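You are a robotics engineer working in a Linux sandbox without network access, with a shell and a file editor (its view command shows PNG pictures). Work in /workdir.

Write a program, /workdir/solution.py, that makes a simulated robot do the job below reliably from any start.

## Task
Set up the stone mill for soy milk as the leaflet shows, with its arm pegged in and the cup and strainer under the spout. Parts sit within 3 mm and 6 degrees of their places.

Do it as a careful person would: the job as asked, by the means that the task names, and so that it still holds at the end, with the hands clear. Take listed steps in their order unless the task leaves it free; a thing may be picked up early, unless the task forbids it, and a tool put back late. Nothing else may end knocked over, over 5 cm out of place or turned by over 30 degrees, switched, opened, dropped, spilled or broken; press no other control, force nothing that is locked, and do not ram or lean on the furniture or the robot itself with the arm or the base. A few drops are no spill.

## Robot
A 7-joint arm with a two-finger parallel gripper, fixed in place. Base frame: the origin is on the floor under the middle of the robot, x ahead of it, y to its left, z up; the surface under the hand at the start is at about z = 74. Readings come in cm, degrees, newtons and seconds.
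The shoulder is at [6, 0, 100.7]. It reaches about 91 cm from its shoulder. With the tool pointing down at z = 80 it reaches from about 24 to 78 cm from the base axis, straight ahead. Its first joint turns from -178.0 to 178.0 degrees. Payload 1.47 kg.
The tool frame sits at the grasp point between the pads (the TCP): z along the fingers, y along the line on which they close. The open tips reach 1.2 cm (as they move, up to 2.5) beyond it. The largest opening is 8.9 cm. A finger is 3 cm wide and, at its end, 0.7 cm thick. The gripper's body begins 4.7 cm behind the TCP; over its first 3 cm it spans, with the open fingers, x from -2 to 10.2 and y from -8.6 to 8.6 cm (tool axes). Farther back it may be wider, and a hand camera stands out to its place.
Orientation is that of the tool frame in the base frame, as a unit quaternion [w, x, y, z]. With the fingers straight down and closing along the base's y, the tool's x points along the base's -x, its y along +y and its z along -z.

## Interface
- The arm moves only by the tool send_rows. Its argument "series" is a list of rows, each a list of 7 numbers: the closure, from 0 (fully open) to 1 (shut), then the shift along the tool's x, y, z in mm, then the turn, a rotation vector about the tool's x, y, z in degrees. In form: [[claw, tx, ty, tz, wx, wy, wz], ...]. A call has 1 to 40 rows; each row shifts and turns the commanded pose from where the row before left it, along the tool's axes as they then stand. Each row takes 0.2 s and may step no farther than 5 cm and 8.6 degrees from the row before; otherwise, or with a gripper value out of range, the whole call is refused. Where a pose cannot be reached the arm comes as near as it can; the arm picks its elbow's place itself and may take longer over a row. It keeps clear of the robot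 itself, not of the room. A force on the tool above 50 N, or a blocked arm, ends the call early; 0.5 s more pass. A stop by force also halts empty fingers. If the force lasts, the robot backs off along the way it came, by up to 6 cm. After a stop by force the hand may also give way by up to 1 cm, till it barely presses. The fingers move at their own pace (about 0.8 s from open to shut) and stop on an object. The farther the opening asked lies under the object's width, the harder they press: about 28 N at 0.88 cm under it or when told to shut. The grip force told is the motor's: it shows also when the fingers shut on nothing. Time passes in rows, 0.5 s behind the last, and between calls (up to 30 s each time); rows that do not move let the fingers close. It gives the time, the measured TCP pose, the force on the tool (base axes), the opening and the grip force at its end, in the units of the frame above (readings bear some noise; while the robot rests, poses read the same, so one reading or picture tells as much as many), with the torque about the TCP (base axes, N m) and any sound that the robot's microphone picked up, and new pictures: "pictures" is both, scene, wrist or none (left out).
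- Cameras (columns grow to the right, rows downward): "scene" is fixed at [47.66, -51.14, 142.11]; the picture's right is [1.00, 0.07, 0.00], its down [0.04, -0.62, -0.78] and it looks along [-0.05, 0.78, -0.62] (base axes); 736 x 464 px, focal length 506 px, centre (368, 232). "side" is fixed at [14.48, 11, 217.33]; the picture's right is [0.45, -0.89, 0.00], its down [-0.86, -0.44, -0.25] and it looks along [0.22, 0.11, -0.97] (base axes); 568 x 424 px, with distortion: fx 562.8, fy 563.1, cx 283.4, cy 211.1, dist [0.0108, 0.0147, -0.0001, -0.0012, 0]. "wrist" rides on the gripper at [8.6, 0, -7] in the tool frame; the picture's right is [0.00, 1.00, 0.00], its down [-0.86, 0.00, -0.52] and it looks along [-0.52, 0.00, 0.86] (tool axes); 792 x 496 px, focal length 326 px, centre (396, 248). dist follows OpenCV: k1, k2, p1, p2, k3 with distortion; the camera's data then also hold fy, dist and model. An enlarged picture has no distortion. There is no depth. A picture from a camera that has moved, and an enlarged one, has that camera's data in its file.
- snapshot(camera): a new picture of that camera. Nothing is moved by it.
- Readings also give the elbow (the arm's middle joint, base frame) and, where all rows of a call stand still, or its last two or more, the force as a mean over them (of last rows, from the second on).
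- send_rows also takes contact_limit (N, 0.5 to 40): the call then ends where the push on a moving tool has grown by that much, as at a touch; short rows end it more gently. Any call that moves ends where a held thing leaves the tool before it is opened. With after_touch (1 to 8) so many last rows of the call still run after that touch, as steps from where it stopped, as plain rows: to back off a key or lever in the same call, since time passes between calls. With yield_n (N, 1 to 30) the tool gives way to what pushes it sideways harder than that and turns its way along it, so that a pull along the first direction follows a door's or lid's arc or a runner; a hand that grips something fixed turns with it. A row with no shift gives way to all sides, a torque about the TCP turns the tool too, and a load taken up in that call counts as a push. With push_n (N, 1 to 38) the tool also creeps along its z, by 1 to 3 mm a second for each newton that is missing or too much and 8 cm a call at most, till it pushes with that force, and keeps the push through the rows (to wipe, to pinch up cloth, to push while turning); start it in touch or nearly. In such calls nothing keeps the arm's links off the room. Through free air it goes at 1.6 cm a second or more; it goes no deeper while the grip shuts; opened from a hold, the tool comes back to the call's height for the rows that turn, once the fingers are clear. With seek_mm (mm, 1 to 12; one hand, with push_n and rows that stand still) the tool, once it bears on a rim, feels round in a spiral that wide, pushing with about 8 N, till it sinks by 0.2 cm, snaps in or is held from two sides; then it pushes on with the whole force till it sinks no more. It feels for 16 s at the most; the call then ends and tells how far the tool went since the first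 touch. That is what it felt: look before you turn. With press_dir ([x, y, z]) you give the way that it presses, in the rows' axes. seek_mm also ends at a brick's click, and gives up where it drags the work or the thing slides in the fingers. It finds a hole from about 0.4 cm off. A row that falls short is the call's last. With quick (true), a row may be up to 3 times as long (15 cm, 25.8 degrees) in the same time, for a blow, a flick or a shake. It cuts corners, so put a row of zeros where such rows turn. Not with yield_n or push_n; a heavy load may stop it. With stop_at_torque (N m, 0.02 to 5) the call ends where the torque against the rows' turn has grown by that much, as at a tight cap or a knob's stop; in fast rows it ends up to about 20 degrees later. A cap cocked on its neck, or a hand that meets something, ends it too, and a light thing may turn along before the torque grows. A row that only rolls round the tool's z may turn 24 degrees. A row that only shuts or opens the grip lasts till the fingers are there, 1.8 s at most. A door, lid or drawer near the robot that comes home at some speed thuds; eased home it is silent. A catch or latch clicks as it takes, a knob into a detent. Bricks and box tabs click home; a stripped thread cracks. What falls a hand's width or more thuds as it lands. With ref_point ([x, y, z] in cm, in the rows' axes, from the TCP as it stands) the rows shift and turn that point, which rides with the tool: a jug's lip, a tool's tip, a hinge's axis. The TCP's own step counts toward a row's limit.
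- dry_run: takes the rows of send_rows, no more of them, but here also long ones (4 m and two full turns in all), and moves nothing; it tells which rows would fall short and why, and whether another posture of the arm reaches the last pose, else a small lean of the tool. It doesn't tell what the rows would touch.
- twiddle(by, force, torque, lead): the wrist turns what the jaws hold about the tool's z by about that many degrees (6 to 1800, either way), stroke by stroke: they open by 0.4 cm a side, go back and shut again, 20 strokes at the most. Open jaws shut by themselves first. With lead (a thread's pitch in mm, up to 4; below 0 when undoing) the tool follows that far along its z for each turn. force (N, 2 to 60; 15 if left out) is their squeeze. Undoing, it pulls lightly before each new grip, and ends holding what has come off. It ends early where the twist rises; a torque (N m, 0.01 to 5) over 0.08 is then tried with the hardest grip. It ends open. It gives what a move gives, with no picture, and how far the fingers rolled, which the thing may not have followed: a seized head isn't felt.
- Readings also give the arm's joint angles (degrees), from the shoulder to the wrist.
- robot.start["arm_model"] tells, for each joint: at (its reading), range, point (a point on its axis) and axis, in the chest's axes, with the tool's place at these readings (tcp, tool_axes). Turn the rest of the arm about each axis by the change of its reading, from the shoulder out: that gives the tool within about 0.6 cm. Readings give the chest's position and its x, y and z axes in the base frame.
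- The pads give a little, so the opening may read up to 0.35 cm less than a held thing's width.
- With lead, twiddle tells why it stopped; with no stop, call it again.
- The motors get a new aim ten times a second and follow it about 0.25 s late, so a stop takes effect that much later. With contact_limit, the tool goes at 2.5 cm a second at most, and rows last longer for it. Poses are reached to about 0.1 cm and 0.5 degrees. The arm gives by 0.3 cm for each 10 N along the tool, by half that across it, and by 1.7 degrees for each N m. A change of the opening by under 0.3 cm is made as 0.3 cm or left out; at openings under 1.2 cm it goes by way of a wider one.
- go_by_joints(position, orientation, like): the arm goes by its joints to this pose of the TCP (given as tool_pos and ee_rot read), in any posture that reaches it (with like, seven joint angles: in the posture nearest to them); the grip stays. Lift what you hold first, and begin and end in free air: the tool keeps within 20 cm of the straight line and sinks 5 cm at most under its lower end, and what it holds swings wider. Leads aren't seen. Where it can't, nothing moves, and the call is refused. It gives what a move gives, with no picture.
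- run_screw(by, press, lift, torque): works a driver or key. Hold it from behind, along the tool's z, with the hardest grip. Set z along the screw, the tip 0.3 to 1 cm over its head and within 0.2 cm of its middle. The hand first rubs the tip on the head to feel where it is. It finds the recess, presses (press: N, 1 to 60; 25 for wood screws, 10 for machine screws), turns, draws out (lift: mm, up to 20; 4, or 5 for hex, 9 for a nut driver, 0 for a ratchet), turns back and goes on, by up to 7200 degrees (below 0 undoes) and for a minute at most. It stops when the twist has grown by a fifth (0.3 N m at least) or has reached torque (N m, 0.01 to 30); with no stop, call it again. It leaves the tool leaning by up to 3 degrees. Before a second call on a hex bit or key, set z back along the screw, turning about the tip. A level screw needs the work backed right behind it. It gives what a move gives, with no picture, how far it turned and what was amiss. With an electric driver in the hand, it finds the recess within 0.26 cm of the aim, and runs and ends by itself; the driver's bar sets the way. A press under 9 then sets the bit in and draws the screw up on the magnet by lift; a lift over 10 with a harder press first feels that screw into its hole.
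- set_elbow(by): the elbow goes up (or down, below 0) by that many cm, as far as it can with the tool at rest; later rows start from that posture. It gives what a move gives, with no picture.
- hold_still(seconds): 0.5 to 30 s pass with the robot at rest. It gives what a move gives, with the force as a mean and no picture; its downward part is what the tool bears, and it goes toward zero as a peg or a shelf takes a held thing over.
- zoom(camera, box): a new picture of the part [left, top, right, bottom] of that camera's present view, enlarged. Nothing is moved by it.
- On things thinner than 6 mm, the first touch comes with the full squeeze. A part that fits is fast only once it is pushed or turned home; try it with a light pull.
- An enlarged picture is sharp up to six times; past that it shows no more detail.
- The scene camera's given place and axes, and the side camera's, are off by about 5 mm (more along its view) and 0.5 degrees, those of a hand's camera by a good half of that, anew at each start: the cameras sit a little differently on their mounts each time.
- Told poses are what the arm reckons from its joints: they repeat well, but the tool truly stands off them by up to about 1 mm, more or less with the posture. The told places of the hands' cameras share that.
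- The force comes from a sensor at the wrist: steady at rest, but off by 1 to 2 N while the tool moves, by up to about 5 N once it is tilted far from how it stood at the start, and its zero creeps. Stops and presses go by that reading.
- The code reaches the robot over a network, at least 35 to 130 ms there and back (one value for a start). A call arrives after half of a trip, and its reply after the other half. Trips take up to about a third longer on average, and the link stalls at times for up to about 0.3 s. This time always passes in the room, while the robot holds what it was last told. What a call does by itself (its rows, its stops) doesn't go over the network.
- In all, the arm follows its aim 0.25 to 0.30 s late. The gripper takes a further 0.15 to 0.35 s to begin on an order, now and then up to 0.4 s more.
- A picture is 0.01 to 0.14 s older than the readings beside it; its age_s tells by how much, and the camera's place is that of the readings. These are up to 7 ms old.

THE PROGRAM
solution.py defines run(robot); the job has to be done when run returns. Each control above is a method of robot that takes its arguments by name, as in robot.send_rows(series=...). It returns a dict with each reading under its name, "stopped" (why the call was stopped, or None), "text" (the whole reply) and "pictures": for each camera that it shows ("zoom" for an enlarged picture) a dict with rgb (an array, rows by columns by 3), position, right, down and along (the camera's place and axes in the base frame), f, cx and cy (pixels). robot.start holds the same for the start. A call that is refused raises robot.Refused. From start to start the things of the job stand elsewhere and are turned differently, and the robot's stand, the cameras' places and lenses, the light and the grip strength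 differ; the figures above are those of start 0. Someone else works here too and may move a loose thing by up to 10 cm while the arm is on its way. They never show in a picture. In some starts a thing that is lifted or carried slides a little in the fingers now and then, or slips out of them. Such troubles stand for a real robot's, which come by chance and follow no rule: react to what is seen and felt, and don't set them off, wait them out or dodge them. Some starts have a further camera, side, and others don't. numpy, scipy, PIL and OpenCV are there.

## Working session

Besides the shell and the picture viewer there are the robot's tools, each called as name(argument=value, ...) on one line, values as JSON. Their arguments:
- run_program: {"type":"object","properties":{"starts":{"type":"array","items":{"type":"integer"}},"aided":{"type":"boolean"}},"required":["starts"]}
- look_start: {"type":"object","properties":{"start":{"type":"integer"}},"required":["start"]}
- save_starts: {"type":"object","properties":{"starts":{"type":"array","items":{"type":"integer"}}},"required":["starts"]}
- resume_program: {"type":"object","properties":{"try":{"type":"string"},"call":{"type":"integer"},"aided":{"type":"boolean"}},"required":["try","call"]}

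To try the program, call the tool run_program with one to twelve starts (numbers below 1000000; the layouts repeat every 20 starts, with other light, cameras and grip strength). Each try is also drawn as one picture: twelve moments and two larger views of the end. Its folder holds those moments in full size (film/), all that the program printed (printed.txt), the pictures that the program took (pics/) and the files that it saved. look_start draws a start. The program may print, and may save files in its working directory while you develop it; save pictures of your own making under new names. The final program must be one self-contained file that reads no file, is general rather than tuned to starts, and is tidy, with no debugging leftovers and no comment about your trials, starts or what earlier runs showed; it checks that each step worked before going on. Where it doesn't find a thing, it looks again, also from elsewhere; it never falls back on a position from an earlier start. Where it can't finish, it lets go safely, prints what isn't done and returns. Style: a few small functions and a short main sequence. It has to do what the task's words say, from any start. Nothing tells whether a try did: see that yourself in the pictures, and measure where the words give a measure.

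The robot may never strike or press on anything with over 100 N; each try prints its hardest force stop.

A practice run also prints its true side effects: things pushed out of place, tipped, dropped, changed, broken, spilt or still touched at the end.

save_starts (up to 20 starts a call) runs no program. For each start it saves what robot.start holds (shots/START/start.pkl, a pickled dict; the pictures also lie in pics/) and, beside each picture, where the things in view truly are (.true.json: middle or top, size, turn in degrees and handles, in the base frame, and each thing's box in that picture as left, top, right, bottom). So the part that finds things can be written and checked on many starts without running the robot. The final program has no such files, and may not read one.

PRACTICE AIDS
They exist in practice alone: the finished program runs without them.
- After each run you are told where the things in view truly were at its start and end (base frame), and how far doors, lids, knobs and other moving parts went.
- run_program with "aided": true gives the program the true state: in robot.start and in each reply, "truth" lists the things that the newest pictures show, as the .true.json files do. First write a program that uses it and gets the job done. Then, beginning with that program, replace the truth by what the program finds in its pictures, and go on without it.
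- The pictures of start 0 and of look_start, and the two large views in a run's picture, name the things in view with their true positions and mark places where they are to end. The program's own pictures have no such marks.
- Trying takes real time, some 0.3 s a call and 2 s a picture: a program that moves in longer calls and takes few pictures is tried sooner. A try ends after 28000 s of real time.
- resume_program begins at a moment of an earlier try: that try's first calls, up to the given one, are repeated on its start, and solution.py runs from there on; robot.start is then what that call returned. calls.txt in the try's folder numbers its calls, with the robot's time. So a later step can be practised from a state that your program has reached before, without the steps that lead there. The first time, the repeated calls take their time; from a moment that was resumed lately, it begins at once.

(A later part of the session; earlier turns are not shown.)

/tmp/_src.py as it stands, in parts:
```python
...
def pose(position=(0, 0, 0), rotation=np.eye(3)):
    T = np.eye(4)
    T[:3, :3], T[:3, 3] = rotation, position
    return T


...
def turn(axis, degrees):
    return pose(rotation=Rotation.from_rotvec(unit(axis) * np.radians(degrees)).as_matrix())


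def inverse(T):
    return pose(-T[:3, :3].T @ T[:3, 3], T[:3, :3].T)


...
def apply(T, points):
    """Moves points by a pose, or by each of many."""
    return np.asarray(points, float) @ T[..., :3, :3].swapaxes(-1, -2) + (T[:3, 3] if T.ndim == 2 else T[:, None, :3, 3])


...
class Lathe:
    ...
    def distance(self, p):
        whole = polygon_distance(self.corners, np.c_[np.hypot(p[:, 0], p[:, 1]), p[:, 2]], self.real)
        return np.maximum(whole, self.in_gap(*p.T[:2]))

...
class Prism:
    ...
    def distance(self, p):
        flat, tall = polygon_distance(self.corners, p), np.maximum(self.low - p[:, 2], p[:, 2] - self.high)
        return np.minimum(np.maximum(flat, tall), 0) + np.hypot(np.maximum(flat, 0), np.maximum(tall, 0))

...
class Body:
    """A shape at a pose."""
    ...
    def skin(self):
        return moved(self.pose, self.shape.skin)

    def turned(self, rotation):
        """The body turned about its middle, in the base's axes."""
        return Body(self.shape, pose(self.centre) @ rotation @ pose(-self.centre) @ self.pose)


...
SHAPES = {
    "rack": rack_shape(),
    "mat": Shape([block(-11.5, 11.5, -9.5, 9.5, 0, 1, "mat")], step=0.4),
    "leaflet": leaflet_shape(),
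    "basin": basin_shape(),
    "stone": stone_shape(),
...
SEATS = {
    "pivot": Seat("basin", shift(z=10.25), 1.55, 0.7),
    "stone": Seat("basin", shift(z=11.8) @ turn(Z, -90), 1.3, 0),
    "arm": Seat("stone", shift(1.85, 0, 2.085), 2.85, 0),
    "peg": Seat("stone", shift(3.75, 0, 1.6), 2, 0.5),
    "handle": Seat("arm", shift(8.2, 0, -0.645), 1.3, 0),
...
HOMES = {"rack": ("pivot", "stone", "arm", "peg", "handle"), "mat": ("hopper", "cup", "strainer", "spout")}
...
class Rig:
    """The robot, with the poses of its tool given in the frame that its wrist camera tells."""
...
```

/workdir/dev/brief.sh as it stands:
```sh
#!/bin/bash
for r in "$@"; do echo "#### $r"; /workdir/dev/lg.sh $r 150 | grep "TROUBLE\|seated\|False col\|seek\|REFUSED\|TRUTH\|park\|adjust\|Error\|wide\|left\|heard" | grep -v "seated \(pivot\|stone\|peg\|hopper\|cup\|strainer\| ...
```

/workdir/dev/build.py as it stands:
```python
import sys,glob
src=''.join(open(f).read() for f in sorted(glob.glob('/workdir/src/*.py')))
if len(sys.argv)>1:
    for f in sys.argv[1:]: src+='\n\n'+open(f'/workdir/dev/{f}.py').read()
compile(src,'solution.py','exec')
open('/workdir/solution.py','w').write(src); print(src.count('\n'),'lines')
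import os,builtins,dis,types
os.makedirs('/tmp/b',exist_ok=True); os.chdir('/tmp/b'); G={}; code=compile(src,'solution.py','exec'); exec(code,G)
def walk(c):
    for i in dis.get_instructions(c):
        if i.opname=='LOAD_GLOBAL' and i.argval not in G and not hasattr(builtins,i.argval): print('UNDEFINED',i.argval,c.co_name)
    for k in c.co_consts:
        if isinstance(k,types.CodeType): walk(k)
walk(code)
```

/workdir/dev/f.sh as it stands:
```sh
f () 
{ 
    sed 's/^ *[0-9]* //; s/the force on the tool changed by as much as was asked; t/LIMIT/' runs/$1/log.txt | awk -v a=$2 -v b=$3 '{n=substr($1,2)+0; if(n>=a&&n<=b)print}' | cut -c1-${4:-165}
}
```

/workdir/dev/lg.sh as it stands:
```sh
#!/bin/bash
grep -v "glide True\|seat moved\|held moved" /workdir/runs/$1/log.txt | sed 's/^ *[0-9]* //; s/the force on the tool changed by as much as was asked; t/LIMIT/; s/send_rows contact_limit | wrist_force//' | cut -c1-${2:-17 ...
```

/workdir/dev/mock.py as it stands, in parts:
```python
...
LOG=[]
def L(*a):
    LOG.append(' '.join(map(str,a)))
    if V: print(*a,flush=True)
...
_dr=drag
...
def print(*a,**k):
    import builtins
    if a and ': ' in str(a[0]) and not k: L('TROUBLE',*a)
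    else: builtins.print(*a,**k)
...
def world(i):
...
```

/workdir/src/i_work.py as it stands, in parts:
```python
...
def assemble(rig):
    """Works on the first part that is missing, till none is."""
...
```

run_program(starts=[237,232,226,222,223,220,239,228,230], aided=true)

```text
start 237: the program ran to its end; ended at 1001 s after 556 calls; force stops 0; side effects: none; picture: runs/021_start237/film.png
truly, at the start (base frame, cm): stone mill basin middle [52.8, 39.6, 79.9], turned -104.0 degrees; brass pivot middle [19.9, 59.5, 76.4], turned -133.0 degrees; top millstone middle [29.6, 60.9, 77.5], turned -135.0 degrees; mill arm middle [21.2, 66.8, 76.2], turned 45.0 degrees; locking peg middle [14.9, 60.7, 75.6], turned 0.0 degrees; mill handle middle [24.5, 49.6, 78.6], turned 125.0 degrees; bean hopper middle [72.1, 19.8, 77.4], turned -16.0 degrees; soy milk cup middle [82.1, 17.5, 77.2], turned -146.0 degrees; pulp strainer middle [65.5, 7.4, 76.7], turned 32.0 degrees; bamboo spout middle [60.6, 17.4, 76.2], turned -47.0 degrees
truly, at the end (base frame, cm): stone mill basin middle [52.8, 39.6, 79.9], turned -104.0 degrees; brass pivot middle [53.8, 43.8, 85.6], turned -163.0 degrees; top millstone middle [53.8, 43.7, 88.3], turned 167.0 degrees; mill arm middle [47.4, 45.3, 87.7], turned 166.0 degrees; locking peg middle [50.2, 44.4, 89.5], turned 124.0 degrees; mill handle middle [44.1, 46.2, 90.6], turned 96.0 degrees; bean hopper middle [53.8, 43.6, 91.7], turned 10.0 degrees; soy milk cup middle [50.6, 30.6, 78.2], turned -78.0 degrees; pulp strainer middle [50.6, 30.7, 80.3], turned -42.0 degrees; bamboo spout middle [51.6, 34.7, 84.3], turned -104.0 degrees; green draining board middle [68.2, 16.3, 74.5], turned -47.0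 degrees
The mill is set up.

start 232: the program ran to its end; ended at 902 s after 483 calls; force stops 0; side effects: none; picture: runs/021_start232/film.png
truly, at the start (base frame, cm): stone mill basin middle [34.7, 35.9, 79.9], turned -79.0 degrees; brass pivot middle [7.3, 50.2, 76.4], turned -72.0 degrees; top millstone middle [17.9, 55.8, 77.5], turned -132.0 degrees; mill arm middle [-6.3, 63.5, 74.7], turned 77.0 degrees; locking peg middle [5.9, 54.9, 75.6], turned 164.0 degrees; mill handle middle [19.9, 42.1, 75.1], turned 56.0 degrees; bean hopper middle [52.6, 19.9, 77.4], turned -46.0 degrees; soy milk cup middle [65.9, 18.9, 77.2], turned 18.0 degrees; pulp strainer middle [60.1, 6.8, 76.7], turned -14.0 degrees; bamboo spout middle [50.9, 7.5, 76.2], turned -133.0 degrees; green draining board middle [55.9, 12.3, 74.5], turned -36.0 degrees
truly, at the end (base frame, cm): stone mill basin middle [34.7, 35.9, 79.9], turned -79.0 degrees; brass pivot middle [34.0, 40.1, 85.6], turned -110.0 degrees; top millstone middle [34.0, 40.2, 88.3], turned -170.0 degrees; mill arm middle [27.5, 38.9, 87.7], turned -169.0 degrees; locking peg middle [30.4, 39.5, 89.5], turned 101.0 degrees; mill handle middle [24.1, 38.3, 90.6], turned -78.0 degrees; bean hopper middle [34.0, 40.2, 91.7], turned -21.0 degrees; soy milk cup middle [36.6, 26.6, 78.2], turned 47.0 degrees; pulp strainer middle [36.6, 26.7, 80.3], turned 161.0 degrees; bamboo spout middle [35.7, 30.9, 84.3], turned -77.0 degrees; green draining board middle [11.8, 56.5, 75.2], turned -42.0 degrees
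The mill is set up.

start 226: the program ran to its end; ended at 893 s after 498 calls; force stops 0; side effects: none; picture: runs/021_start226/film.png
truly, at the start (base frame, cm): stone mill basin middle [42.8, 38.9, 79.9], turned -148.0 degrees; brass pivot middle [10.4, 56.4, 76.4], turned 20.0 degrees; top millstone middle [19.8, 57.4, 77.5], turned -132.0 degrees; mill arm middle [8.6, 64.5, 75.7], turned -155.0 degrees; locking peg middle [23.5, 51.2, 76.2], turned -158.0 degrees; mill handle middle [-2.7, 64.5, 75.1], turned -139.0 degrees; bean hopper middle [54.8, 23.7, 77.4], turned 109.0 degrees; soy milk cup middle [61.8, 11.3, 77.6], turned -112.0 degrees; pulp strainer middle [52.4, 4.4, 76.7], turned -20.0 degrees; bamboo spout middle [44.4, 13.0, 76.2], turned 77.0 degrees; green draining board middle [54.4, 15.0, 74.5], turned -41.0 degrees
truly, at the end (base frame, cm): stone mill basin middle [42.8, 38.9, 79.9], turned -148.0 degrees; brass pivot middle [46.5, 41.1, 85.6], turned -27.0 degrees; top millstone middle [46.6, 41.0, 88.3], turned 123.0 degrees; mill arm middle [43.0, 46.6, 87.7], turned 122.0 degrees; locking peg middle [44.6, 44.2, 89.5], turned 169.0 degrees; mill handle middle [41.2, 49.6, 90.6], turned 92.0 degrees; bean hopper middle [46.5, 41.1, 91.7], turned 125.0 degrees; soy milk cup middle [35.0, 33.9, 78.2], turned 100.0 degrees; pulp strainer middle [35.0, 33.8, 80.3], turned 118.0 degrees; bamboo spout middle [38.6, 36.1, 84.3], turned -147.0 degrees; green draining board middle [13.7, 58.1, 75.2], turned -42.0 degrees; stone mill leaflet middle [54.1, 68.1, 87.3], turned -37.0 degrees
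The mill is set up.

start 222: the program ran to its end; ended at 1101 s after 575 calls; force stops 0; side effects: none; picture: runs/021_start222/film.png
truly, at the start (base frame, cm): stone mill basin middle [44.7, 32.1, 79.9], turned 63.0 degrees; brass pivot middle [28.1, 63.5, 74.6], turned 50.0 degrees; top millstone middle [30.3, 49.9, 77.5], turned -141.0 degrees; mill arm middle [17.7, 47.2, 75.7], turned -103.0 degrees; locking peg middle [19.1, 63.0, 76.2], turned -8.0 degrees; mill handle middle [31.8, 61.8, 75.4], turned 130.0 degrees; bean hopper middle [59.2, 18.0, 77.4], turned 84.0 degrees; soy milk cup middle [75.1, 10.4, 77.6], turned -83.0 degrees; pulp strainer middle [61.6, 1.5, 76.7], turned 59.0 degrees; bamboo spout middle [55.7, 9.4, 76.2], turned -6.0 degrees
truly, at the end (base frame, cm): stone mill basin middle [44.7, 32.1, 79.9], turned 63.0 degrees; brass pivot middle [42.7, 28.2, 85.6], turned 78.0 degrees; top millstone middle [42.7, 28.3, 88.3], turned -28.0 degrees; mill arm middle [48.6, 25.2, 87.7], turned -28.0 degrees; locking peg middle [46.1, 26.5, 89.5], turned -110.0 degrees; mill handle middle [51.6, 23.5, 90.6], turned 92.0 degrees; bean hopper middle [42.7, 28.4, 91.7], turned 101.0 degrees; soy milk cup middle [49.1, 40.5, 78.2], turned -52.0 degrees; pulp strainer middle [49.1, 40.6, 80.3], turned 108.0 degrees; bamboo spout middle [47.0, 36.5, 84.3], turned 63.0 degrees; green draining board middle [66.3, 8.8, 74.5], turned -41.0 degrees
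The mill is set up.

start 223: the program ran to its end; ended at 848 s after 463 calls; force stops 0; side effects: none; picture: runs/021_start223/film.png
truly, at the start (base frame, cm): stone mill basin middle [40.3, -1.1, 79.9], turned -162.0 degrees; brass pivot middle [32.2, 29.9, 76.4], turned 18.0 degrees; top millstone middle [48.7, 19.3, 77.5], turned -175.0 degrees; mill arm middle [49.3, 28.1, 75.5], turned -5.0 degrees; locking peg middle [48.9, 33.1, 76.2], turned 91.0 degrees; mill handle middle [34.2, 36.6, 78.6], turned 57.0 degrees; bean hopper middle [42.2, -25.9, 77.4], turned 110.0 degrees; soy milk cup middle [49.8, -42.1, 77.2], turned 81.0 degrees; pulp strainer middle [29.5, -40.8, 76.7], turned 137.0 degrees; bamboo spout middle [30.2, -22.9, 76.2], turned 59.0 degrees; green draining board middle [38.8, -34.3, 74.5], turned -89.0 degrees
truly, at the end (base frame, cm): stone mill basin middle [40.3, -1.1, 79.9], turned -162.0 degrees; brass pivot middle [44.5, 0.2, 85.6], turned -13.0 degrees; top millstone middle [44.6, 0.1, 88.3], turned 107.0 degrees; mill arm middle [42.6, 6.4, 87.7], turned 109.0 degrees; locking peg middle [43.5, 3.7, 89.5], turned 4.0 degrees; mill handle middle [41.4, 9.7, 90.6], turned 15.0 degrees; bean hopper middle [44.6, 0.1, 91.7], turned 141.0 degrees; soy milk cup middle [31.4, -4.0, 78.2], turned -53.0 degrees; pulp strainer middle [31.5, -3.9, 80.3], turned -25.0 degrees; bamboo spout middle [35.6, -2.7, 84.3], turned -162.0 degrees; green draining board middle [38.7, 25.4, 75.2], turned -92.0 degrees; stone mill leaflet middle [75.4, -1.4, 87.3], turned -76.0 degrees
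The mill is set up.

start 220: the program ran to its end; ended at 877 s after 464 calls; force stops 0; side effects: none; picture: runs/021_start220/film.png
truly, at the start (base frame, cm): stone mill basin middle [48.8, 34.7, 79.9], turned 77.0 degrees; brass pivot middle [15.5, 47.3, 76.4], turned 47.0 degrees; top millstone middle [23.1, 52.4, 77.5], turned -125.0 degrees; mill arm middle [15.3, 56.1, 76.5], turned -125.0 degrees; locking peg middle [26.6, 45.4, 76.2], turned 72.0 degrees; mill handle middle [19.9, 44.6, 78.6], turned -15.0 degrees; bean hopper middle [63.5, 16.9, 77.4], turned 120.0 degrees; soy milk cup middle [69.0, 3.3, 77.6], turned 62.0 degrees; pulp strainer middle [65.4, -6.7, 76.2], turned -173.0 degrees; bamboo spout middle [55.3, 13.3, 76.2], turned 80.0 degrees
truly, at the end (base frame, cm): stone mill basin middle [48.8, 34.7, 79.9], turned 77.0 degrees; brass pivot middle [47.7, 30.5, 85.6], turned 16.0 degrees; top millstone middle [47.6, 30.6, 88.3], turned -14.0 degrees; mill arm middle [54.1, 29.0, 87.7], turned -14.0 degrees; locking peg middle [51.2, 29.7, 89.5], turned 28.0 degrees; mill handle middle [57.4, 28.3, 90.6], turned -59.0 degrees; bean hopper middle [47.7, 30.7, 91.7], turned 136.0 degrees; soy milk cup middle [51.0, 43.9, 78.2], turned -101.0 degrees; pulp strainer middle [51.0, 43.9, 80.3], turned -158.0 degrees; bamboo spout middle [49.9, 39.7, 84.3], turned 77.0 degrees; green draining board middle [60.9, 7.0, 74.5], turned -47.0 degrees
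The mill is set up.

start 239: the program ran to its end; ended at 917 s after 504 calls; force stops 0; side effects: none; picture: runs/021_start239/film.png
truly, at the start (base frame, cm): stone mill basin middle [44.8, 39.8, 79.9], turned -165.0 degrees; brass pivot middle [14.7, 66.4, 76.4], turned 95.0 degrees; top millstone middle [21.2, 50.9, 77.5], turned -139.0 degrees; mill arm middle [11.7, 46.2, 75.7], turned 174.0 degrees; locking peg middle [20.5, 63.8, 74.6], turned -141.0 degrees; mill handle middle [27.6, 46.5, 77.6], turned -160.0 degrees; bean hopper middle [59.5, 16.5, 77.4], turned -59.0 degrees; soy milk cup middle [61.1, -1.7, 77.6], turned 89.0 degrees; pulp strainer middle [53.8, 4.0, 76.7], turned 43.0 degrees; bamboo spout middle [50.1, 16.0, 76.2], turned -103.0 degrees; green draining board middle [58.5, 8.8, 74.5], turned -59.0 degrees
truly, at the end (base frame, cm): stone mill basin middle [44.8, 39.8, 79.9], turned -165.0 degrees; brass pivot middle [48.9, 40.9, 85.6], turned 68.0 degrees; top millstone middle [48.9, 40.8, 88.3], turned 106.0 degrees; mill arm middle [47.1, 47.2, 87.7], turned 105.0 degrees; locking peg middle [47.8, 44.5, 89.5], turned -90.0 degrees; mill handle middle [46.2, 50.5, 90.6], turned -176.0 degrees; bean hopper middle [48.8, 40.9, 91.7], turned -28.0 degrees; soy milk cup middle [35.6, 37.3, 78.2], turned 135.0 degrees; pulp strainer middle [35.6, 37.2, 80.3], turned -166.0 degrees; bamboo spout middle [39.9, 38.5, 84.3], turned -165.0 degrees; stone mill leaflet middle [61.7, 61.9, 87.3], turned -46.0 degrees
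The mill is set up.

start 228: the program ran to its end; ended at 1021 s after 572 calls; force stops 0; side effects: none; picture: runs/021_start228/film.png
truly, at the start (base frame, cm): stone mill basin middle [44.9, -3.1, 79.9], turned -175.0 degrees; brass pivot middle [51.0, 28.7, 76.4], turned 88.0 degrees; top millstone middle [46.3, 20.8, 77.5], turned -91.0 degrees; mill arm middle [40.4, 30.5, 75.7], turned 8.0 degrees; locking peg middle [39.5, 18.0, 74.6], turned 98.0 degrees; mill handle middle [40.0, 41.5, 78.6], turned -127.0 degrees; bean hopper middle [53.5, -19.0, 77.4], turned -68.0 degrees; soy milk cup middle [53.7, -40.4, 77.3], turned 107.0 degrees; pulp strainer middle [37.9, -36.5, 76.7], turned 172.0 degrees; bamboo spout middle [36.1, -19.7, 76.2], turned -45.0 degrees; green draining board middle [44.8, -28.0, 74.5], turned -88.0 degrees; stone mill leaflet middle [81.8, 6.0, 87.3], turned -84.0 degrees; green draining board middle [44.2, 31.2, 75.2], turned -93.0 degrees
truly, at the end (base frame, cm): stone mill basin middle [44.9, -3.1, 79.9], turned -175.0 degrees; brass pivot middle [49.2, -2.7, 85.6], turned 45.0 degrees; top millstone middle [49.3, -2.8, 88.3], turned 96.0 degrees; mill arm middle [48.6, 3.8, 87.7], turned 96.0 degrees; locking peg middle [48.9, 0.9, 89.5], turned -117.0 degrees; mill handle middle [48.2, 7.2, 90.6], turned -172.0 degrees; bean hopper middle [49.2, -2.8, 91.7], turned -47.0 degrees; soy milk cup middle [35.5, -4.0, 78.2], turned -71.0 degrees; pulp strainer middle [35.5, -4.0, 80.3], turned 118.0 degrees; bamboo spout middle [39.8, -3.6, 84.3], turned -175.0 degrees; green draining board middle [44.8, -28.0, 74.5], turned -88.0 degrees
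The mill is set up.

start 230: the program ran to its end; ended at 986 s after 545 calls; force stops 0; side effects: none; picture: runs/021_start230/film.png
truly, at the start (base frame, cm): stone mill basin middle [49.6, 48.3, 79.9], turned 28.0 degrees; brass pivot middle [13.2, 57.0, 76.4], turned -84.0 degrees; top millstone middle [30.8, 63.9, 77.5], turned -134.0 degrees; mill arm middle [15.7, 60.9, 76.2], turned -31.0 degrees; locking peg middle [20.1, 74.9, 75.6], turned -30.0 degrees; mill handle middle [29.2, 74.1, 75.1], turned -36.0 degrees; bean hopper middle [56.1, 28.6, 76.4], turned -27.0 degrees; soy milk cup middle [68.6, 20.4, 77.6], turned 124.0 degrees; pulp strainer middle [67.5, 10.2, 76.7], turned -37.0 degrees; bamboo spout middle [59.7, 13.1, 76.2], turned 21.0 degrees
truly, at the end (base frame, cm): stone mill basin middle [49.6, 48.3, 79.9], turned 28.0 degrees; brass pivot middle [45.7, 46.3, 85.6], turned -124.0 degrees; top millstone middle [45.7, 46.2, 88.3], turned -62.0 degrees; mill arm middle [48.8, 40.4, 87.7], turned -61.0 degrees; locking peg middle [47.5, 42.9, 89.5], turned -136.0 degrees; mill handle middle [50.5, 37.4, 90.6], turned 89.0 degrees; bean hopper middle [45.8, 46.3, 91.7], turned -152.0 degrees; soy milk cup middle [58.0, 52.8, 78.2], turned 77.0 degrees; pulp strainer middle [57.9, 52.7, 80.3], turned -54.0 degrees; bamboo spout middle [54.0, 50.6, 84.3], turned 28.0 degrees; green draining board middle [20.8, 62.3, 75.2], turned -39.0 degrees; stone mill leaflet middle [68.0, 68.3, 87.3], turned -43.0 degrees
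The mill is set up.
```

```bash
cd /workdir; dev/brief.sh 021_start237 021_start232 021_start226 021_start222 021_start223 021_start220 021_start239 021_start228 021_start230 | cut -c1-170
```

```text
#### 021_start237
c130 park arm
c230  ! send_rows | wrist_force: [0.0, -0.2, 0.2] | heard: thud | stopped in row 21: the held thing left the tool; the commanded pose is now  |
c231  TROUBLE it has slipped out
c296  ! send_rows push_n seek_mm | wrist_force: [-0.9, 0.1, 2.6] | mean force: [-1.48, -0.38, 6.73] | the tool went since the first touch: [-0.11, -0.
c353 seated handle True [0.06 0.66] swivel 0.56 [-0.03 -0.05 -0.02]
c556  seated handle True [0.08 0.43] swivel 0.79 [-0.03 -0.08 -0.01]
#### 021_start232
c227 park handle
c294 seated handle True [0.08 0.91] swivel -0.30 [-0.02 -0.07 -0.00]
c483  seated handle True [0.05 0.56] swivel -0.44 [-0.01 -0.05 -0.01]
#### 021_start226
c194 seated arm False [0.60 2.18] swivel -0.29 [0.60 -0.04 -0.06]
c194 adjust arm
c316 seated handle True [0.07 0.38] swivel -0.22 [0.02 -0.07 -0.01]
c498  seated handle True [0.10 0.40] swivel 0.20 [0.05 -0.06 -0.07]
#### 021_start222
c69  park handle
c104   TRUTH MOVED pivot [28.1, 63.5, 74.6] 90 -> [31.5, 61.7, 74.6] 90
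c344 seated handle True [0.06 0.15] swivel -0.08 [-0.00 -0.06 -0.03]
c398  TRUTH MOVED cup [75.1, 10.4, 77.6] 0 -> [70.4, 8.4, 77.6] 0
c400  seen cup False col -0.45 edge 0.12 [75.21 10.28 77.64] tilt 0.3 yaw 150.0 | truth[70.4 8.4 77.6] 0 -84.0
c400  TROUBLE it has moved
c414   seated handle True [0.06 0.11] swivel -0.10 [-0.02 -0.05 -0.02]
c575  seated handle True [0.06 0.27] swivel -0.09 [-0.03 -0.05 -0.01]
#### 021_start223
c267 seated handle True [0.05 0.56] swivel -0.40 [-0.02 0.04 -0.00]
c463  seated handle True [0.07 0.73] swivel 0.03 [-0.02 0.06 -0.03]
c463  seated strainer True [0.22 0.23]  [0.18 -0.05 0.10]
#### 021_start220
c274 seated handle True [0.14 0.32] swivel -0.25 [-0.05 0.08 -0.11]
c464  seated handle True [0.10 0.12] swivel -0.34 [-0.07 0.08 -0.00]
#### 021_start239
c268 seated handle True [0.08 0.52] swivel 0.49 [-0.05 -0.06 -0.02]
c461  seated handle False [0.09 0.43] swivel 1.10 [0.01 -0.09 -0.04]
c468 seated handle True [0.13 0.22] swivel 0.88 [0.00 -0.11 0.06]
c480  seated handle False [0.08 0.05] swivel 1.12 [-0.01 -0.08 0.01]
c487 seated handle True [0.11 1.07] swivel 0.50 [-0.07 -0.08 -0.04]
c504  seated handle True [0.15 1.35] swivel 0.75 [0.01 -0.09 -0.12]
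#### 021_start228
c179 seated arm False [0.55 3.05] swivel -0.28 [0.55 -0.00 0.00]
c179 adjust arm
c208 park peg
c292  ! send_rows | wrist_force: [0.2, -0.3, 0.5] | heard: thud | stopped in row 28: the held thing left the tool; the commanded pose is now  |
c293  TROUBLE it has slipped out
c365 seated handle True [0.13 1.63] swivel -0.38 [-0.13 0.01 -0.01]
c572  seated handle True [0.11 1.72] swivel -0.32 [-0.10 -0.01 0.03]
#### 021_start230
c231 park handle
c306 seated handle True [0.07 1.39] swivel -0.31 [0.05 -0.04 0.02]
c545  seated handle True [0.05 2.14] swivel -0.01 [0.03 0.03 -0.03]
c545  seated strainer True [0.20 0.58]  [0.17 0.05 0.08]
```

```bash
cd /workdir; . dev/f.sh; f 021_start237 222 262 170 | grep -v "swing off"; echo; f 021_start228 283 325 170 | grep -v "swing off"; echo; f 021_start222 49 110 170 | grep -v "swing off\|glide True"
```

```text
c222  seen peg True col 0.93 edge 0.73 [14.93 60.60 75.56] tilt 89.2 yaw 89.7 | truth[14.9 60.7 75.6] 90 0.0
c223  glide True miss [-0.4 -0.3 0.2] [0.1 0.1 0.0] F [0.1 -0.4 0.0]
c224  glide True miss [0.1 0.6 0.4] [0.1 0.1 0.0] F [0.5 -0.1 0.2]
c225  glide True miss [0.4 0.3 -1.0] [0.1 0.1 0.0] F [0.4 -0.4 0.1]
c226  grip 0 -> 1.22 20.8 F [0.0 -0.4 0.0]
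c226 insert peg
c227  glide True miss [-0.5 -0.3 0.9] [-0.0 0.0 0.1] F [0.4 -0.1 -0.1]
c230  ! send_rows | wrist_force: [0.0, -0.2, 0.2] | heard: thud | stopped in row 21: the held thing left the tool; the commanded pose is now  |
c231  TROUBLE it has slipped out
c231 recover peg
c231  search peg
c231   survey_parts
c238    find peg 1.73 [39.0 54.4 74.7]
c245   seen peg True col 0.93 edge 0.75 [39.08 54.34 74.59] tilt 89.8 yaw 14.5 | truth[39.0 54.4 74.6] 90 14.0
c245  survey_mill
c257   seen basin True col 0.70 edge 0.64 [52.76 39.54 79.93] tilt 0.0 yaw -103.4 | truth[52.8 39.6 79.9] 0 -104.0
c257   seen arm True col 0.90 edge 0.78 [47.47 45.29 87.74] tilt 1.4 yaw 165.9 | truth[47.5 45.4 87.7] 1 166.0
c257   seated arm True [0.09 1.47] swivel -0.29 [-0.01 -0.07 -0.05]

c285  seen handle True col 0.75 edge 0.90 [40.04 41.42 78.54] tilt 0.3 yaw 105.0 | truth[40.0 41.5 78.6] 0 -127.0
c286  glide True miss [-0.3 0.1 -0.6] [0.4 -0.1 0.3] F [0.1 -0.6 0.5]
c287  glide True miss [0.6 -0.2 0.4] [-0.0 0.1 -0.1] F [-0.1 -0.5 0.5]
c288  glide True miss [-0.2 0.5 -0.6] [-0.1 -0.0 -0.1] F [0.3 -0.2 0.7]
c289  grip 0 -> 2.11 27.9 F [0.4 -0.3 0.7]
c289 insert handle
c290  glide True miss [-0.4 -0.3 0.3] [0.0 0.0 0.0] F [0.0 -0.3 0.4]
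c292  ! send_rows | wrist_force: [0.2, -0.3, 0.5] | heard: thud | stopped in row 28: the held thing left the tool; the commanded pose is now  |
c293  TROUBLE it has slipped out
c293 recover handle
c293  search handle
c293   survey_parts
c301    find handle 1.50 [49.0 20.4 78.6]
c309   seen handle True col 0.88 edge 0.86 [49.03 20.36 78.50] tilt 0.1 yaw 0.0 | truth[49.0 20.5 78.6] 0 -148.0
c309  survey_mill
c320   seen basin True col 0.77 edge 0.58 [44.94 -3.16 79.91] tilt 0.1 yaw -174.4 | truth[44.9 -3.1 79.9] 0 -175.0
c320   seen arm True col 0.90 edge 0.63 [48.68 3.71 87.82] tilt 3.1 yaw 95.7 | truth[48.6 3.8 87.7] 1 96.0
c320   seated arm True [0.07 3.08] swivel -0.36 [-0.02 -0.03 0.06]
c320   seen peg True col 0.86 edge 0.66 [48.98 0.77 89.57] tilt 0.6 yaw 111.9 | truth[48.9 0.9 89.5] 0 -117.0
c320   seated peg True [0.08 0.59]  [-0.07 -0.02 0.04]

c55  find stone 1.44 [30.4 49.8 77.5]
c55  find arm 1.65 [17.9 47.1 75.7]
c55  find handle 1.96 [32.1 61.9 75.4]
c55  find peg 1.64 [19.2 62.9 76.2]
c55  find pivot 1.59 [28.3 63.5 74.5]
c55 ===== pivot
c62 seen pivot True col 0.84 edge 0.87 [28.27 63.48 74.59] tilt 89.6 yaw 49.4 | truth[28.1 63.5 74.6] 90 50.0
c62 plan pivot 2 30.00
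c62 plan pivot 1 30.00
c62 make_room pivot
c62  plan pivot 1 3.40 g 2.69 w 2.8 gap 0.45 tilt 0 beta 90 at [1.44 2.04 1.40]
c62  plan pivot 1 30.00
c69  seen handle True col 0.88 edge 0.82 [32.06 61.85 75.46] tilt 76.5 yaw -56.5 | truth[31.8 61.8 75.4] 76 130.0
c69  park handle
c69   plan handle 2 2.05 g 1.36 w 2.2 gap 0.8 tilt 15 beta 75 at [2.04 0.00 4.22]
c69   take_hold handle
c70    grip 3.8 -> 3.8 0.1 F [0.4 -0.2 0.1]
c75    seen handle True col 0.88 edge 0.85 [32.08 61.85 75.44] tilt 76.6 yaw -13.7 | truth[31.8 61.8 75.4] 76 130.0
c79    grip 0 -> 2.16 28.9 F [0.3 0.0 0.2]
c79   set_down
c84    seen handle True col 0.68 edge 0.81 [41.47 62.82 76.93] tilt 90.2 yaw -102.1 | truth[41.3 62.8 76.9] 90 150.0
c84    held moved [0.1 0.2 -0.3] [-0.0 0.0 0.1] w 2.16
c86    ! send_rows contact_limit | wrist_force: [0.4, 0.2, 0.6] | stopped in row 17: LIMIT |
c87    glide False miss [0.3 -0.5 4.8] [-0.4 0.2 0.1] F [0.1 -0.1 0.6]
c88    grip 3.8 -> 3.8 0.0 F [0.0 -0.4 -0.2]
c96 seen pivot True col 0.93 edge 0.88 [28.24 63.48 74.56] tilt 89.9 yaw 50.0 | truth[28.1 63.5 74.6] 90 50.0
c96 plan pivot 2 30.00
c96 plan pivot 1 30.00
c96 make_room pivot
c96  plan pivot 1 30.00
c96  plan pivot 1 30.00
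c96  drag pivot
c97   grip 0 -> 0.0 21.5 F [0.0 -0.2 0.4]
c104   TRUTH MOVED pivot [28.1, 63.5, 74.6] 90 -> [31.5, 61.7, 74.6] 90
```

View /workdir/runs/021_start237/film.png

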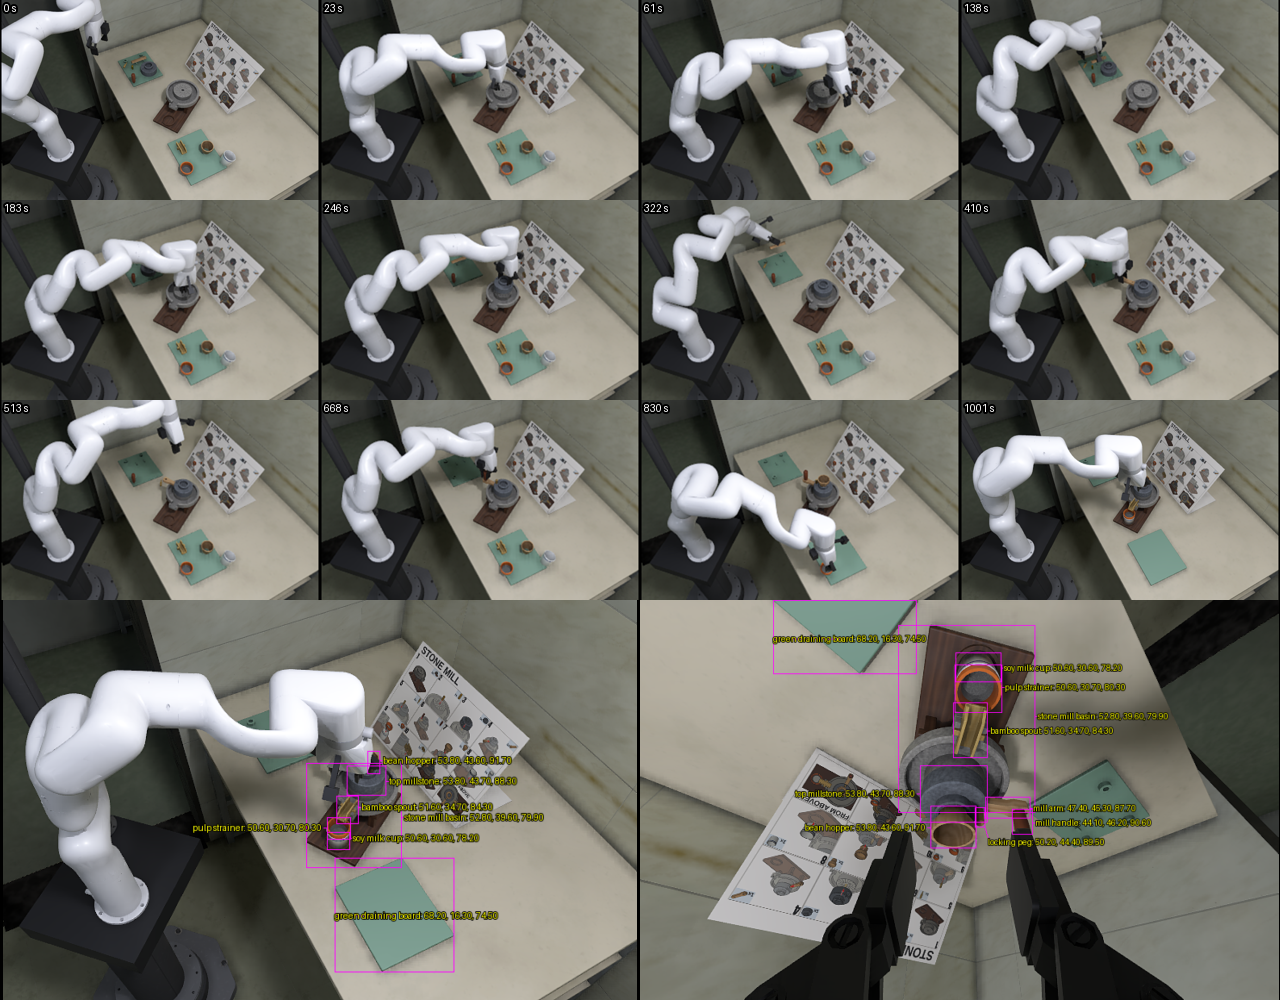

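```bash
cd /workdir; cp -r src /tmp/src_v6
cat > dev/mix.py <<'E'
# mock on mixed layouts: python3 dev/mix.py [-v] seeds...
src=open('/workdir/dev/mock.py').read().split("if __name__=='__main__':")[0]
exec(src)
def drag(rig,name):
    rig.robot.obj=0; b=rig.things[name]; log=[]
    _fo=Rig.follow
    def fo(s,poses,**o):
        if 'push_n' in o: log.append((poses[-1]-poses[0])[:3,3]); o={}
        return _fo(s,poses,**o)
    Rig.follow=fo
    try: r=_dr(rig,name)
    finally: Rig.follow=_fo
    L('TROUBLE drag',r)
    if r: rig.things[name]=Body(SHAPES[name],pose(.7*log[0])@b.pose)
    return r
def mixed(seed):
    R=np.random.default_rng(seed)
    while True:
        e,a,b,c=R.integers(0,20,4); rig=world(e); A,B,C=world(a),world(b),world(c); W=rig.things
        for src_,mat in (A,'rack'),(B,'mat'):
            W[mat]=Body(SHAPES[mat],rig.table@inverse(C.table)@C.things[mat].pose)
            for n in HOMES[mat]: W[n]=Body(SHAPES[n],W[mat].pose@src_.things[mat].back@src_.things[n].pose)
        W['basin']=W['basin'].turned(turn(Z,R.uniform(0,360)))
        gap=min(W['basin'].distance(W[n].skin()[:,:3]).min() for n in W if n!='basin')
        far=max(np.linalg.norm((W[n].centre-rig.arm.shoulder)[:2]) for n in SEATS)
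        P=apply(inverse(rig.table),np.array([W[n].centre for n in SEATS]))
        if gap>1 and far<78 and P[:,0].min()>-51 and P[:,1].min()>-37: return rig,(e,a,b,c)
for i in map(int,args):
    LOG.clear(); rig,mix=mixed(i); t0=time.process_time(); res=[]
    for n in SEATS:
        k=len(LOG); ok=True
        missing=lambda rig:[] if n in rig.mounted else [n]
        try: assemble(rig)
        except Trouble: ok=False
        odd=[l[8:] if 'TROUBLE' in l else l[:12] for l in LOG[k:] if l[:4] in('TROU','PARK','SHOR')]
        cost=[l.split()[3] for l in LOG[k:] if l.startswith('plan')]
        if odd or not ok or float(cost[0])>6: res.append(f'{n}{"" if ok else " FAILED"} {cost[:3]} {len(odd)} {odd[:3]}')
        if not ok: break
    print(i,*mix,f'{time.process_time()-t0:.0f}s {rig.robot.n} calls',*res,sep=' | ',flush=True)
E
(python3 dev/mix.py $(seq 100 124) > /tmp/mixA.txt 2>&1 &) ; python3 dev/mix.py $(seq 125 149) > /tmp/mixB.txt 2>&1; cat /tmp/mixA.txt /tmp/mixB.txt
```

```text
Still running in the background as job /tmp/bash_jobs.1000/f26ee6c27169 (pid 17921).
```

```bash
cat /tmp/mixA.txt /tmp/mixB.txt | cut -c1-330
```

```text
100 | 14 | 3 | 10 | 19 | 54s 267 calls
101 | 7 | 11 | 12 | 5 | 114s 307 calls | arm ['30.00', '30.00', '30.00'] 4 ['drag True', 'drag True', 'drag True'] | peg ['30.00', '1.58', '2.03'] 1 ['PARKED peg']
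102 | 5 | 5 | 1 | 13 | 80s 292 calls | peg ['30.00', '6.20', '6.48'] 1 ['PARKED peg']
103 | 11 | 6 | 1 | 4 | 53s 240 calls
104 | 4 | 16 | 7 | 1 | 51s 260 calls
105 | 5 | 12 | 19 | 19 | 51s 272 calls
106 | 10 | 19 | 8 | 0 | 83s 296 calls | peg ['30.00', '4.36', '4.52'] 1 ['PARKED peg'] | cup ['30.00', '1.51', '1.97'] 1 ['PARKED cup']
107 | 2 | 12 | 18 | 9 | 54s 246 calls
108 | 0 | 17 | 19 | 12 | 52s 255 calls
109 | 11 | 10 | 6 | 16 | 60s 274 calls | peg ['6.56', '1.65', '1.85'] 1 ['PARKED peg']
110 | 11 | 18 | 12 | 10 | 50s 269 calls
111 | 9 | 3 | 14 | 3 | 51s 240 calls
112 | 15 | 0 | 9 | 1 | 55s 231 calls
113 | 5 | 1 | 15 | 3 | 47s 245 calls
114 | 3 | 14 | 17 | 2 | 63s 275 calls | peg ['30.00', '3.21', '3.60'] 1 ['PARKED peg']
115 | 12 | 14 | 4 | 12 | 64s 277 calls | peg ['30.00', '3.22', '3.48'] 2 ['PARKED peg', 'SHORT [19 53']
116 | 16 | 19 | 4 | 10 | 65s 270 calls | peg ['30.00', '3.40', '3.78'] 1 ['PARKED peg']
117 | 2 | 17 | 5 | 3 | 55s 248 calls
118 | 16 | 4 | 14 | 10 | 54s 242 calls
125 | 9 | 17 | 2 | 9 | 55s 246 calls
126 | 6 | 0 | 1 | 18 | 53s 244 calls
127 | 10 | 1 | 12 | 4 | 47s 269 calls
128 | 14 | 13 | 14 | 9 | 53s 251 calls
129 | 11 | 7 | 3 | 4 | 52s 242 calls
130 | 14 | 9 | 7 | 1 | 51s 266 calls
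131 | 9 | 12 | 6 | 12 | 51s 238 calls
132 | 12 | 17 | 2 | 16 | 53s 252 calls | peg ['5.13'] 1 ['SHORT [7 51 ']
133 | 10 | 19 | 0 | 10 | 77s 271 calls | peg ['30.00', '4.39', '4.81'] 1 ['PARKED peg']
134 | 15 | 19 | 8 | 10 | 61s 254 calls | peg ['30.00', '3.20', '3.45'] 1 ['PARKED peg']
135 | 9 | 10 | 17 | 5 | 51s 242 calls
136 | 19 | 2 | 12 | 1 | 58s 264 calls | pivot ['30.00', '30.00', '30.00'] 1 ['drag True']
137 | 9 | 17 | 4 | 5 | 51s 242 calls
138 | 12 | 11 | 14 | 15 | 76s 297 calls | arm ['6.71', '2.58', '30.00'] 1 ['PARKED arm'] | peg ['6.93', '1.48', '2.77'] 1 ['PARKED peg']
139 | 0 | 15 | 8 | 4 | 50s 280 calls
140 | 12 | 13 | 14 | 12 | 54s 263 calls
141 | 7 | 14 | 15 | 19 | 60s 269 calls | peg ['30.00', '3.22', '3.44'] 1 ['PARKED peg']
142 | 13 | 19 | 3 | 15 | 65s 269 calls | peg ['30.00', '3.94', '4.22'] 1 ['PARKED peg']
143 | 18 | 8 | 13 | 19 | 64s 274 calls | peg ['6.69', '3.35', '3.55'] 2 ['PARKED peg', 'SHORT [26 50']
144 | 5 | 1 | 9 | 5 | 51s 258 calls
```

```bash
cd /workdir; sleep 45; tail -n 6 /tmp/mixA.txt | cut -c1-300; tail -n 5 /tmp/mixB.txt | cut -c1-300; (python3 dev/mix.py -v 115 > /tmp/v115.txt 2>&1 &); python3 dev/mix.py -v 101 > /tmp/v101.txt; grep -B3 -A3 SHORT /tmp/v115.txt; sed -n 1,45p /tmp/v101.txt
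```

```text
118 | 16 | 4 | 14 | 10 | 54s 242 calls
119 | 8 | 19 | 11 | 14 | 64s 278 calls | peg ['6.24', '3.19', '3.46'] 1 ['PARKED peg']
120 | 2 | 13 | 8 | 11 | 55s 245 calls
121 | 5 | 12 | 7 | 5 | 53s 259 calls
122 | 0 | 4 | 2 | 16 | 55s 248 calls
123 | 0 | 13 | 11 | 1 | 56s 253 calls
145 | 10 | 12 | 1 | 5 | 54s 259 calls
146 | 17 | 16 | 9 | 7 | 55s 295 calls | spout ['30.00', '1.64', '5.34'] 2 ['PARKED spout', 'SHORT [58 15']
147 | 1 | 19 | 8 | 15 | 66s 286 calls | peg ['30.00', '3.22', '3.61'] 1 ['PARKED peg']
148 | 1 | 12 | 8 | 10 | 55s 267 calls
149 | 6 | 1 | 16 | 5 | 50s 235 calls
PARKED peg
plan peg 2 5.46 g 2.23 w 1.2 gap 0.8 tilt 0 beta 90 at [2.07 -0.00 5.01]
take peg
SHORT [19 53 94] [107 19 -35 100 12 64 169]
plan handle 2 2.33 g 0.70 w 2.2 gap 0.8 tilt 0 beta 90 at [1.40 0.00 4.81]
take handle
plan hopper 2 1.33 g 1.01 w 5.8 gap 0.8 tilt 1 beta 0 at [0.24 -0.00 5.01]
--
take strainer
plan spout 2 1.64 g 1.13 w 2.6 gap 0.8 tilt 0 beta 0 at [3.75 0.00 2.80]
take spout
115 | 12 | 14 | 4 | 12 | 71s 277 calls | peg ['30.00', '3.22', '3.48'] 2 ['PARKED peg', 'SHORT [19 53']
plan pivot 2 2.56 g 1.45 w 1.2 gap 0.8 tilt 14 beta 165 at [-0.39 0.00 -1.40]
take pivot
plan stone 2 1.77 g 1.34 w 5.2 gap 0.8 tilt 0 beta 0 at [-0.58 0.34 6.03]
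take stone
plan arm 2 30.00
plan arm 1 30.00
plan arm 1 30.00
plan arm 1 30.00
TROUBLE drag True
plan arm 2 30.00
plan arm 1 30.00
plan arm 1 30.00
plan arm 1 30.00
TROUBLE drag True
plan arm 2 30.00
plan arm 1 30.00
plan arm 1 30.00
plan arm 1 30.00
TROUBLE drag True
plan arm 2 30.00
plan arm 1 4.14 g 2.06 w 1.8 gap 0.8 tilt 64 beta 60 at [3.54 0.00 2.62]
plan arm 2 30.00
plan arm 2 30.00
plan arm 2 30.00
plan arm 2 30.00
plan arm 2 30.00
plan arm 2 30.00
plan arm 1 4.23 g 2.06 w 1.8 gap 0.8 tilt 64 beta 120 at [3.54 0.00 -2.62]
plan arm 1 4.23 g 2.06 w 1.8 gap 0.8 tilt 64 beta 120 at [3.54 0.00 -2.62]
TROUBLE drag True
plan arm 2 6.49 g 3.85 w 1.8 gap 0.8 tilt 52 beta 135 at [4.50 0.00 -3.02]
take arm
plan peg 2 30.00
plan peg 1 1.58 g 1.23 w 1.2 gap 0.8 tilt 1 beta 90 at [2.07 -0.00 2.74]
plan peg 2 2.03 g 1.45 w 1.2 gap 0.8 tilt 1 beta 90 at [2.07 -0.00 2.74]
plan peg 2 4.70 g 1.66 w 1.2 gap 0.8 tilt 0 beta 90 at [1.92 -0.00 4.36]
take peg
PARKED peg
plan peg 2 5.15 g 1.88 w 1.2 gap 0.8 tilt 0 beta 90 at [2.07 -0.00 4.36]
take peg
plan handle 2 0.95 g 0.63 w 2.2 gap 0.8 tilt 0 beta 0 at [-0.00 0.00 5.62]
take handle
plan hopper 2 1.36 g 1.01 w 5.8 gap 0.8 tilt 0 beta 0 at [0.24 -0.00 5.01]
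take hopper
plan cup 2 2.87 g 1.24 w 5.8 gap 0.8 tilt 14 beta 30 at [1.01 -0.00 5.24]
```

```bash
cd /workdir; for d in runs/01[3-9]_* runs/02*; do [ -f $d/log.txt ] || continue; awk -v d=$(basename $d) '/slipped out/{s=1; c=$2} s==1&&/search /{n=$NF; s=2} s==2&&$3=="seen"&&$4==n{sub(/.*truth/,""); print d,c,n,$0; s=0}' $d/log.txt; done; echo; grep -c "held moved" runs/02*/log.txt | head -0; for d in runs/019_* runs/02*; do awk -v d=$(basename $d) '/take_hold /{n=$NF} /held moved/{l=$0; gsub(/[\[\]]/," ",l); split(l,a," "); if(a[5]^2+a[6]^2+a[7]^2>16) print d,a[2],n,a[5],a[6],a[7],"|",a[8],a[9],a[10]}' $d/log.txt; done
```

```text
018_start111 c699 stone [42.9 39.2 88.3] 0 167.0
018_start112 c426 arm [-51.1 32.0 4.4] 172 -178.0
018_start113 c825 arm [27.9 36.6 79.0] 61 -92.0
018_start119 c142 arm [15.7 50.4 75.7] 0 154.0
019_start202 c90 pivot [12.5 85.9 0.6] 90 156.0
019_start212 c241 arm [-6.4 63.6 74.7] 0 76.0
020_start202 c263 pivot [27.0 44.1 75.6] 90 26.0
020_start202 c374 stone [30.3 49.8 77.5] 0 -141.0
020_start202 c426 stone [30.4 49.7 77.5] 0 -140.0
020_start305 c153 arm [48.8 25.3 76.3] 157 -144.0
020_start314 c402 strainer [36.1 -33.2 76.7] 0 -123.0
020_start314 c449 strainer [38.9 -31.3 76.7] 0 -155.0
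020_start49 c60 pivot [9.8 53.6 76.4] 0 14.0
020_start49 c149 stone [29.1 42.9 77.5] 0 -70.0
021_start228 c293 handle [49.0 20.5 78.6] 0 -148.0
021_start237 c231 peg [39.0 54.4 74.6] 90 14.0

020_start202 c91 pivot -8.1 0.5 9.7 | 0.0 -8.4 0.2
020_start314 c100 stone 0.2 0.1 10.9 | -0.2 0.0 1.9
020_start40 c341 cup -0.4 0.4 15.9 | 0.9 -0.2 0.0
```

```bash
cd /workdir; python3 dev/build.py; awk 'length>120{print NR": "length}' solution.py | wc -l; awk 'length>120{print NR": "$0}' solution.py; python3 - <<'E'
import ast,re,collections
src=open('/workdir/solution.py').read(); t=ast.parse(src)
names=collections.Counter(re.findall(r'[A-Za-z_]\w*',src))
for n in ast.walk(t):
    if isinstance(n,(ast.FunctionDef,ast.ClassDef)) and names[n.name]<2: print('unused',n.name)
    if isinstance(n,ast.FunctionDef):
        used=collections.Counter(x.id for x in ast.walk(n) if isinstance(x,ast.Name) and isinstance(x.ctx,ast.Load))
        for a in n.args.args:
            if a.arg not in used and a.arg!='self': print('unused arg',n.name,a.arg)
        for x in ast.walk(n):
            if isinstance(x,ast.Name) and isinstance(x.ctx,ast.Store) and x.id not in used and x.id!='_': print('unused var',n.name,x.id)
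        if n.end_lineno-n.lineno>24: print('long',n.name,n.end_lineno-n.lineno)
for n in t.body:
    if isinstance(n,ast.Assign):
        for x in ast.walk(n.targets[0]):
            if isinstance(x,ast.Name) and names[x.id]<2: print('unused global',x.id)
for a in set(re.findall(r'self\.(\w+)',src)):
    if len(re.findall(r'\.'+a+r'\b',src))<2: print('unused attr',a)
E
grep -n "#" solution.py | grep -v "# -----"
```

```text
1832 lines
19
49:     return np.asarray(points, float) @ T[..., :3, :3].swapaxes(-1, -2) + (T[:3, 3] if T.ndim == 2 else T[:, None, :3, 3])
629:         poses[:, :2, 3], poses[:, :3, :3] = tries[:, :2], Rotation.from_rotvec(tries[:, 2:] * Z, degrees=True).as_matrix()
692:         x, y = np.clip(np.round((self.view.project(points) - middle) / self.cell) + self.half, 0, 2 * self.half)[order].T
812:     guesses = sorted((guess for place in places for guess in guesses_at(name, place, views, others)), key=lambda g: -g[0])
870:         awkward = (np.interp(room, (0.1, 0.2, 0.45), (5, 1, 0)) + 12 * np.maximum(0.2 - agility, 0) + 0.5 * postures[:, 2] ** 2
960:     return [[grasp._replace(cost=grasp.cost + 0.08 * max(inverse(grasp.tool)[0, 3], 0)) for grasp in group] for group in groups]
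1021:                 tools = [offset @ T @ grasp.tool for site, T in zip(sites, picked) for offset in (shift(z=4), *site.stops)]
1200:     cameras = np.array([pose(centre) @ turn(Z, side) @ turn(Y, slant) @ turn(Z, roll) @ turn(X, 180) @ shift(z=-distance)
1358:     if name == "arm" and "peg" not in rig.mounted and (inverse(seat_of(rig, name)) @ rig.things[name].pose)[0, 3] > 0.15:
1362:     return np.less(misfit(rig, name), {"pivot": (0.45, 20), "peg": (0.28, 12), "stone": (0.28, 10)}.get(name, (0.28, 5))).all()
1389:     strength, degrees = max((edge_support(Body(mark.shape, swivel(rig, degrees) @ mark.pose), views, others, 0.07), degrees)
1417:         views = views_of(rig, aim.centre, max(aim.shape.radius + 2, 6 * at_seat), 17 + 1.2 * aim.shape.radius, 2, name=name)
1436:     areas = [rig.things[key].centre for key in (name, *(mat for mat in HOMES if name in HOMES[mat])) if key in rig.things]
1470:             fits = [fit(rig.things[name], views, others, (*coarse, 0.07, 0.05), NEAR) for coarse in ((), (0.3, 0.2, 0.1))]
1489:     return Site(T @ SYMMETRIES[name], SHAPES[name], rig.table, rig.others(name, *ignoring), SEATS[name].fall * seated, approach)
1645:     costs = crowding + abs(np.linalg.norm((spots - rig.arm.shoulder)[:, :2], axis=1) - 48) / 4 + 3 * rig.noise(len(spots))
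1691:     tools = np.vstack([pose(top) @ SPINS @ shift(-0.3) @ turn(Y, 180 + lean) @ shift(1.5, 0, -tip_reach(0)) for lean in leans])
1704:         rig.follow([pose(max(length, 0) * way) @ tool for length in np.arange(-1.6, 4.1, 0.2)], push_n=4, press_dir=rig.down())
1731:         rig.glide(pose(seat[:3, 0] * (seat[:3, 0] @ (seat - poses[0])[:3, 3] - 0.1)) @ rig.tool(), 0.07, contact_limit=8)
unused run
unused arg flanks step
unused arg flanks eye
unused attr CORNER
unused attr creep
284:# Log of red and of blue over green, against the table top: the two means, their spreads and their correlation.
409:# In the leaflet's order: what each part sits on, its pose there, how deep it goes in, how far it may be let fall.
829:        self.low[5] = 0  # The wrist bends one way only, so that it never flips with a load.
911:                # Close work keeps farther from the walls than the ways to it must, so that it can be got to.
959:    # The camera should look towards the end that goes in first, at the part's origin, rather than stand over it.
1625:            # A firm push on the handle would tip the stone, and one on the spout would turn it in the fingers.
```

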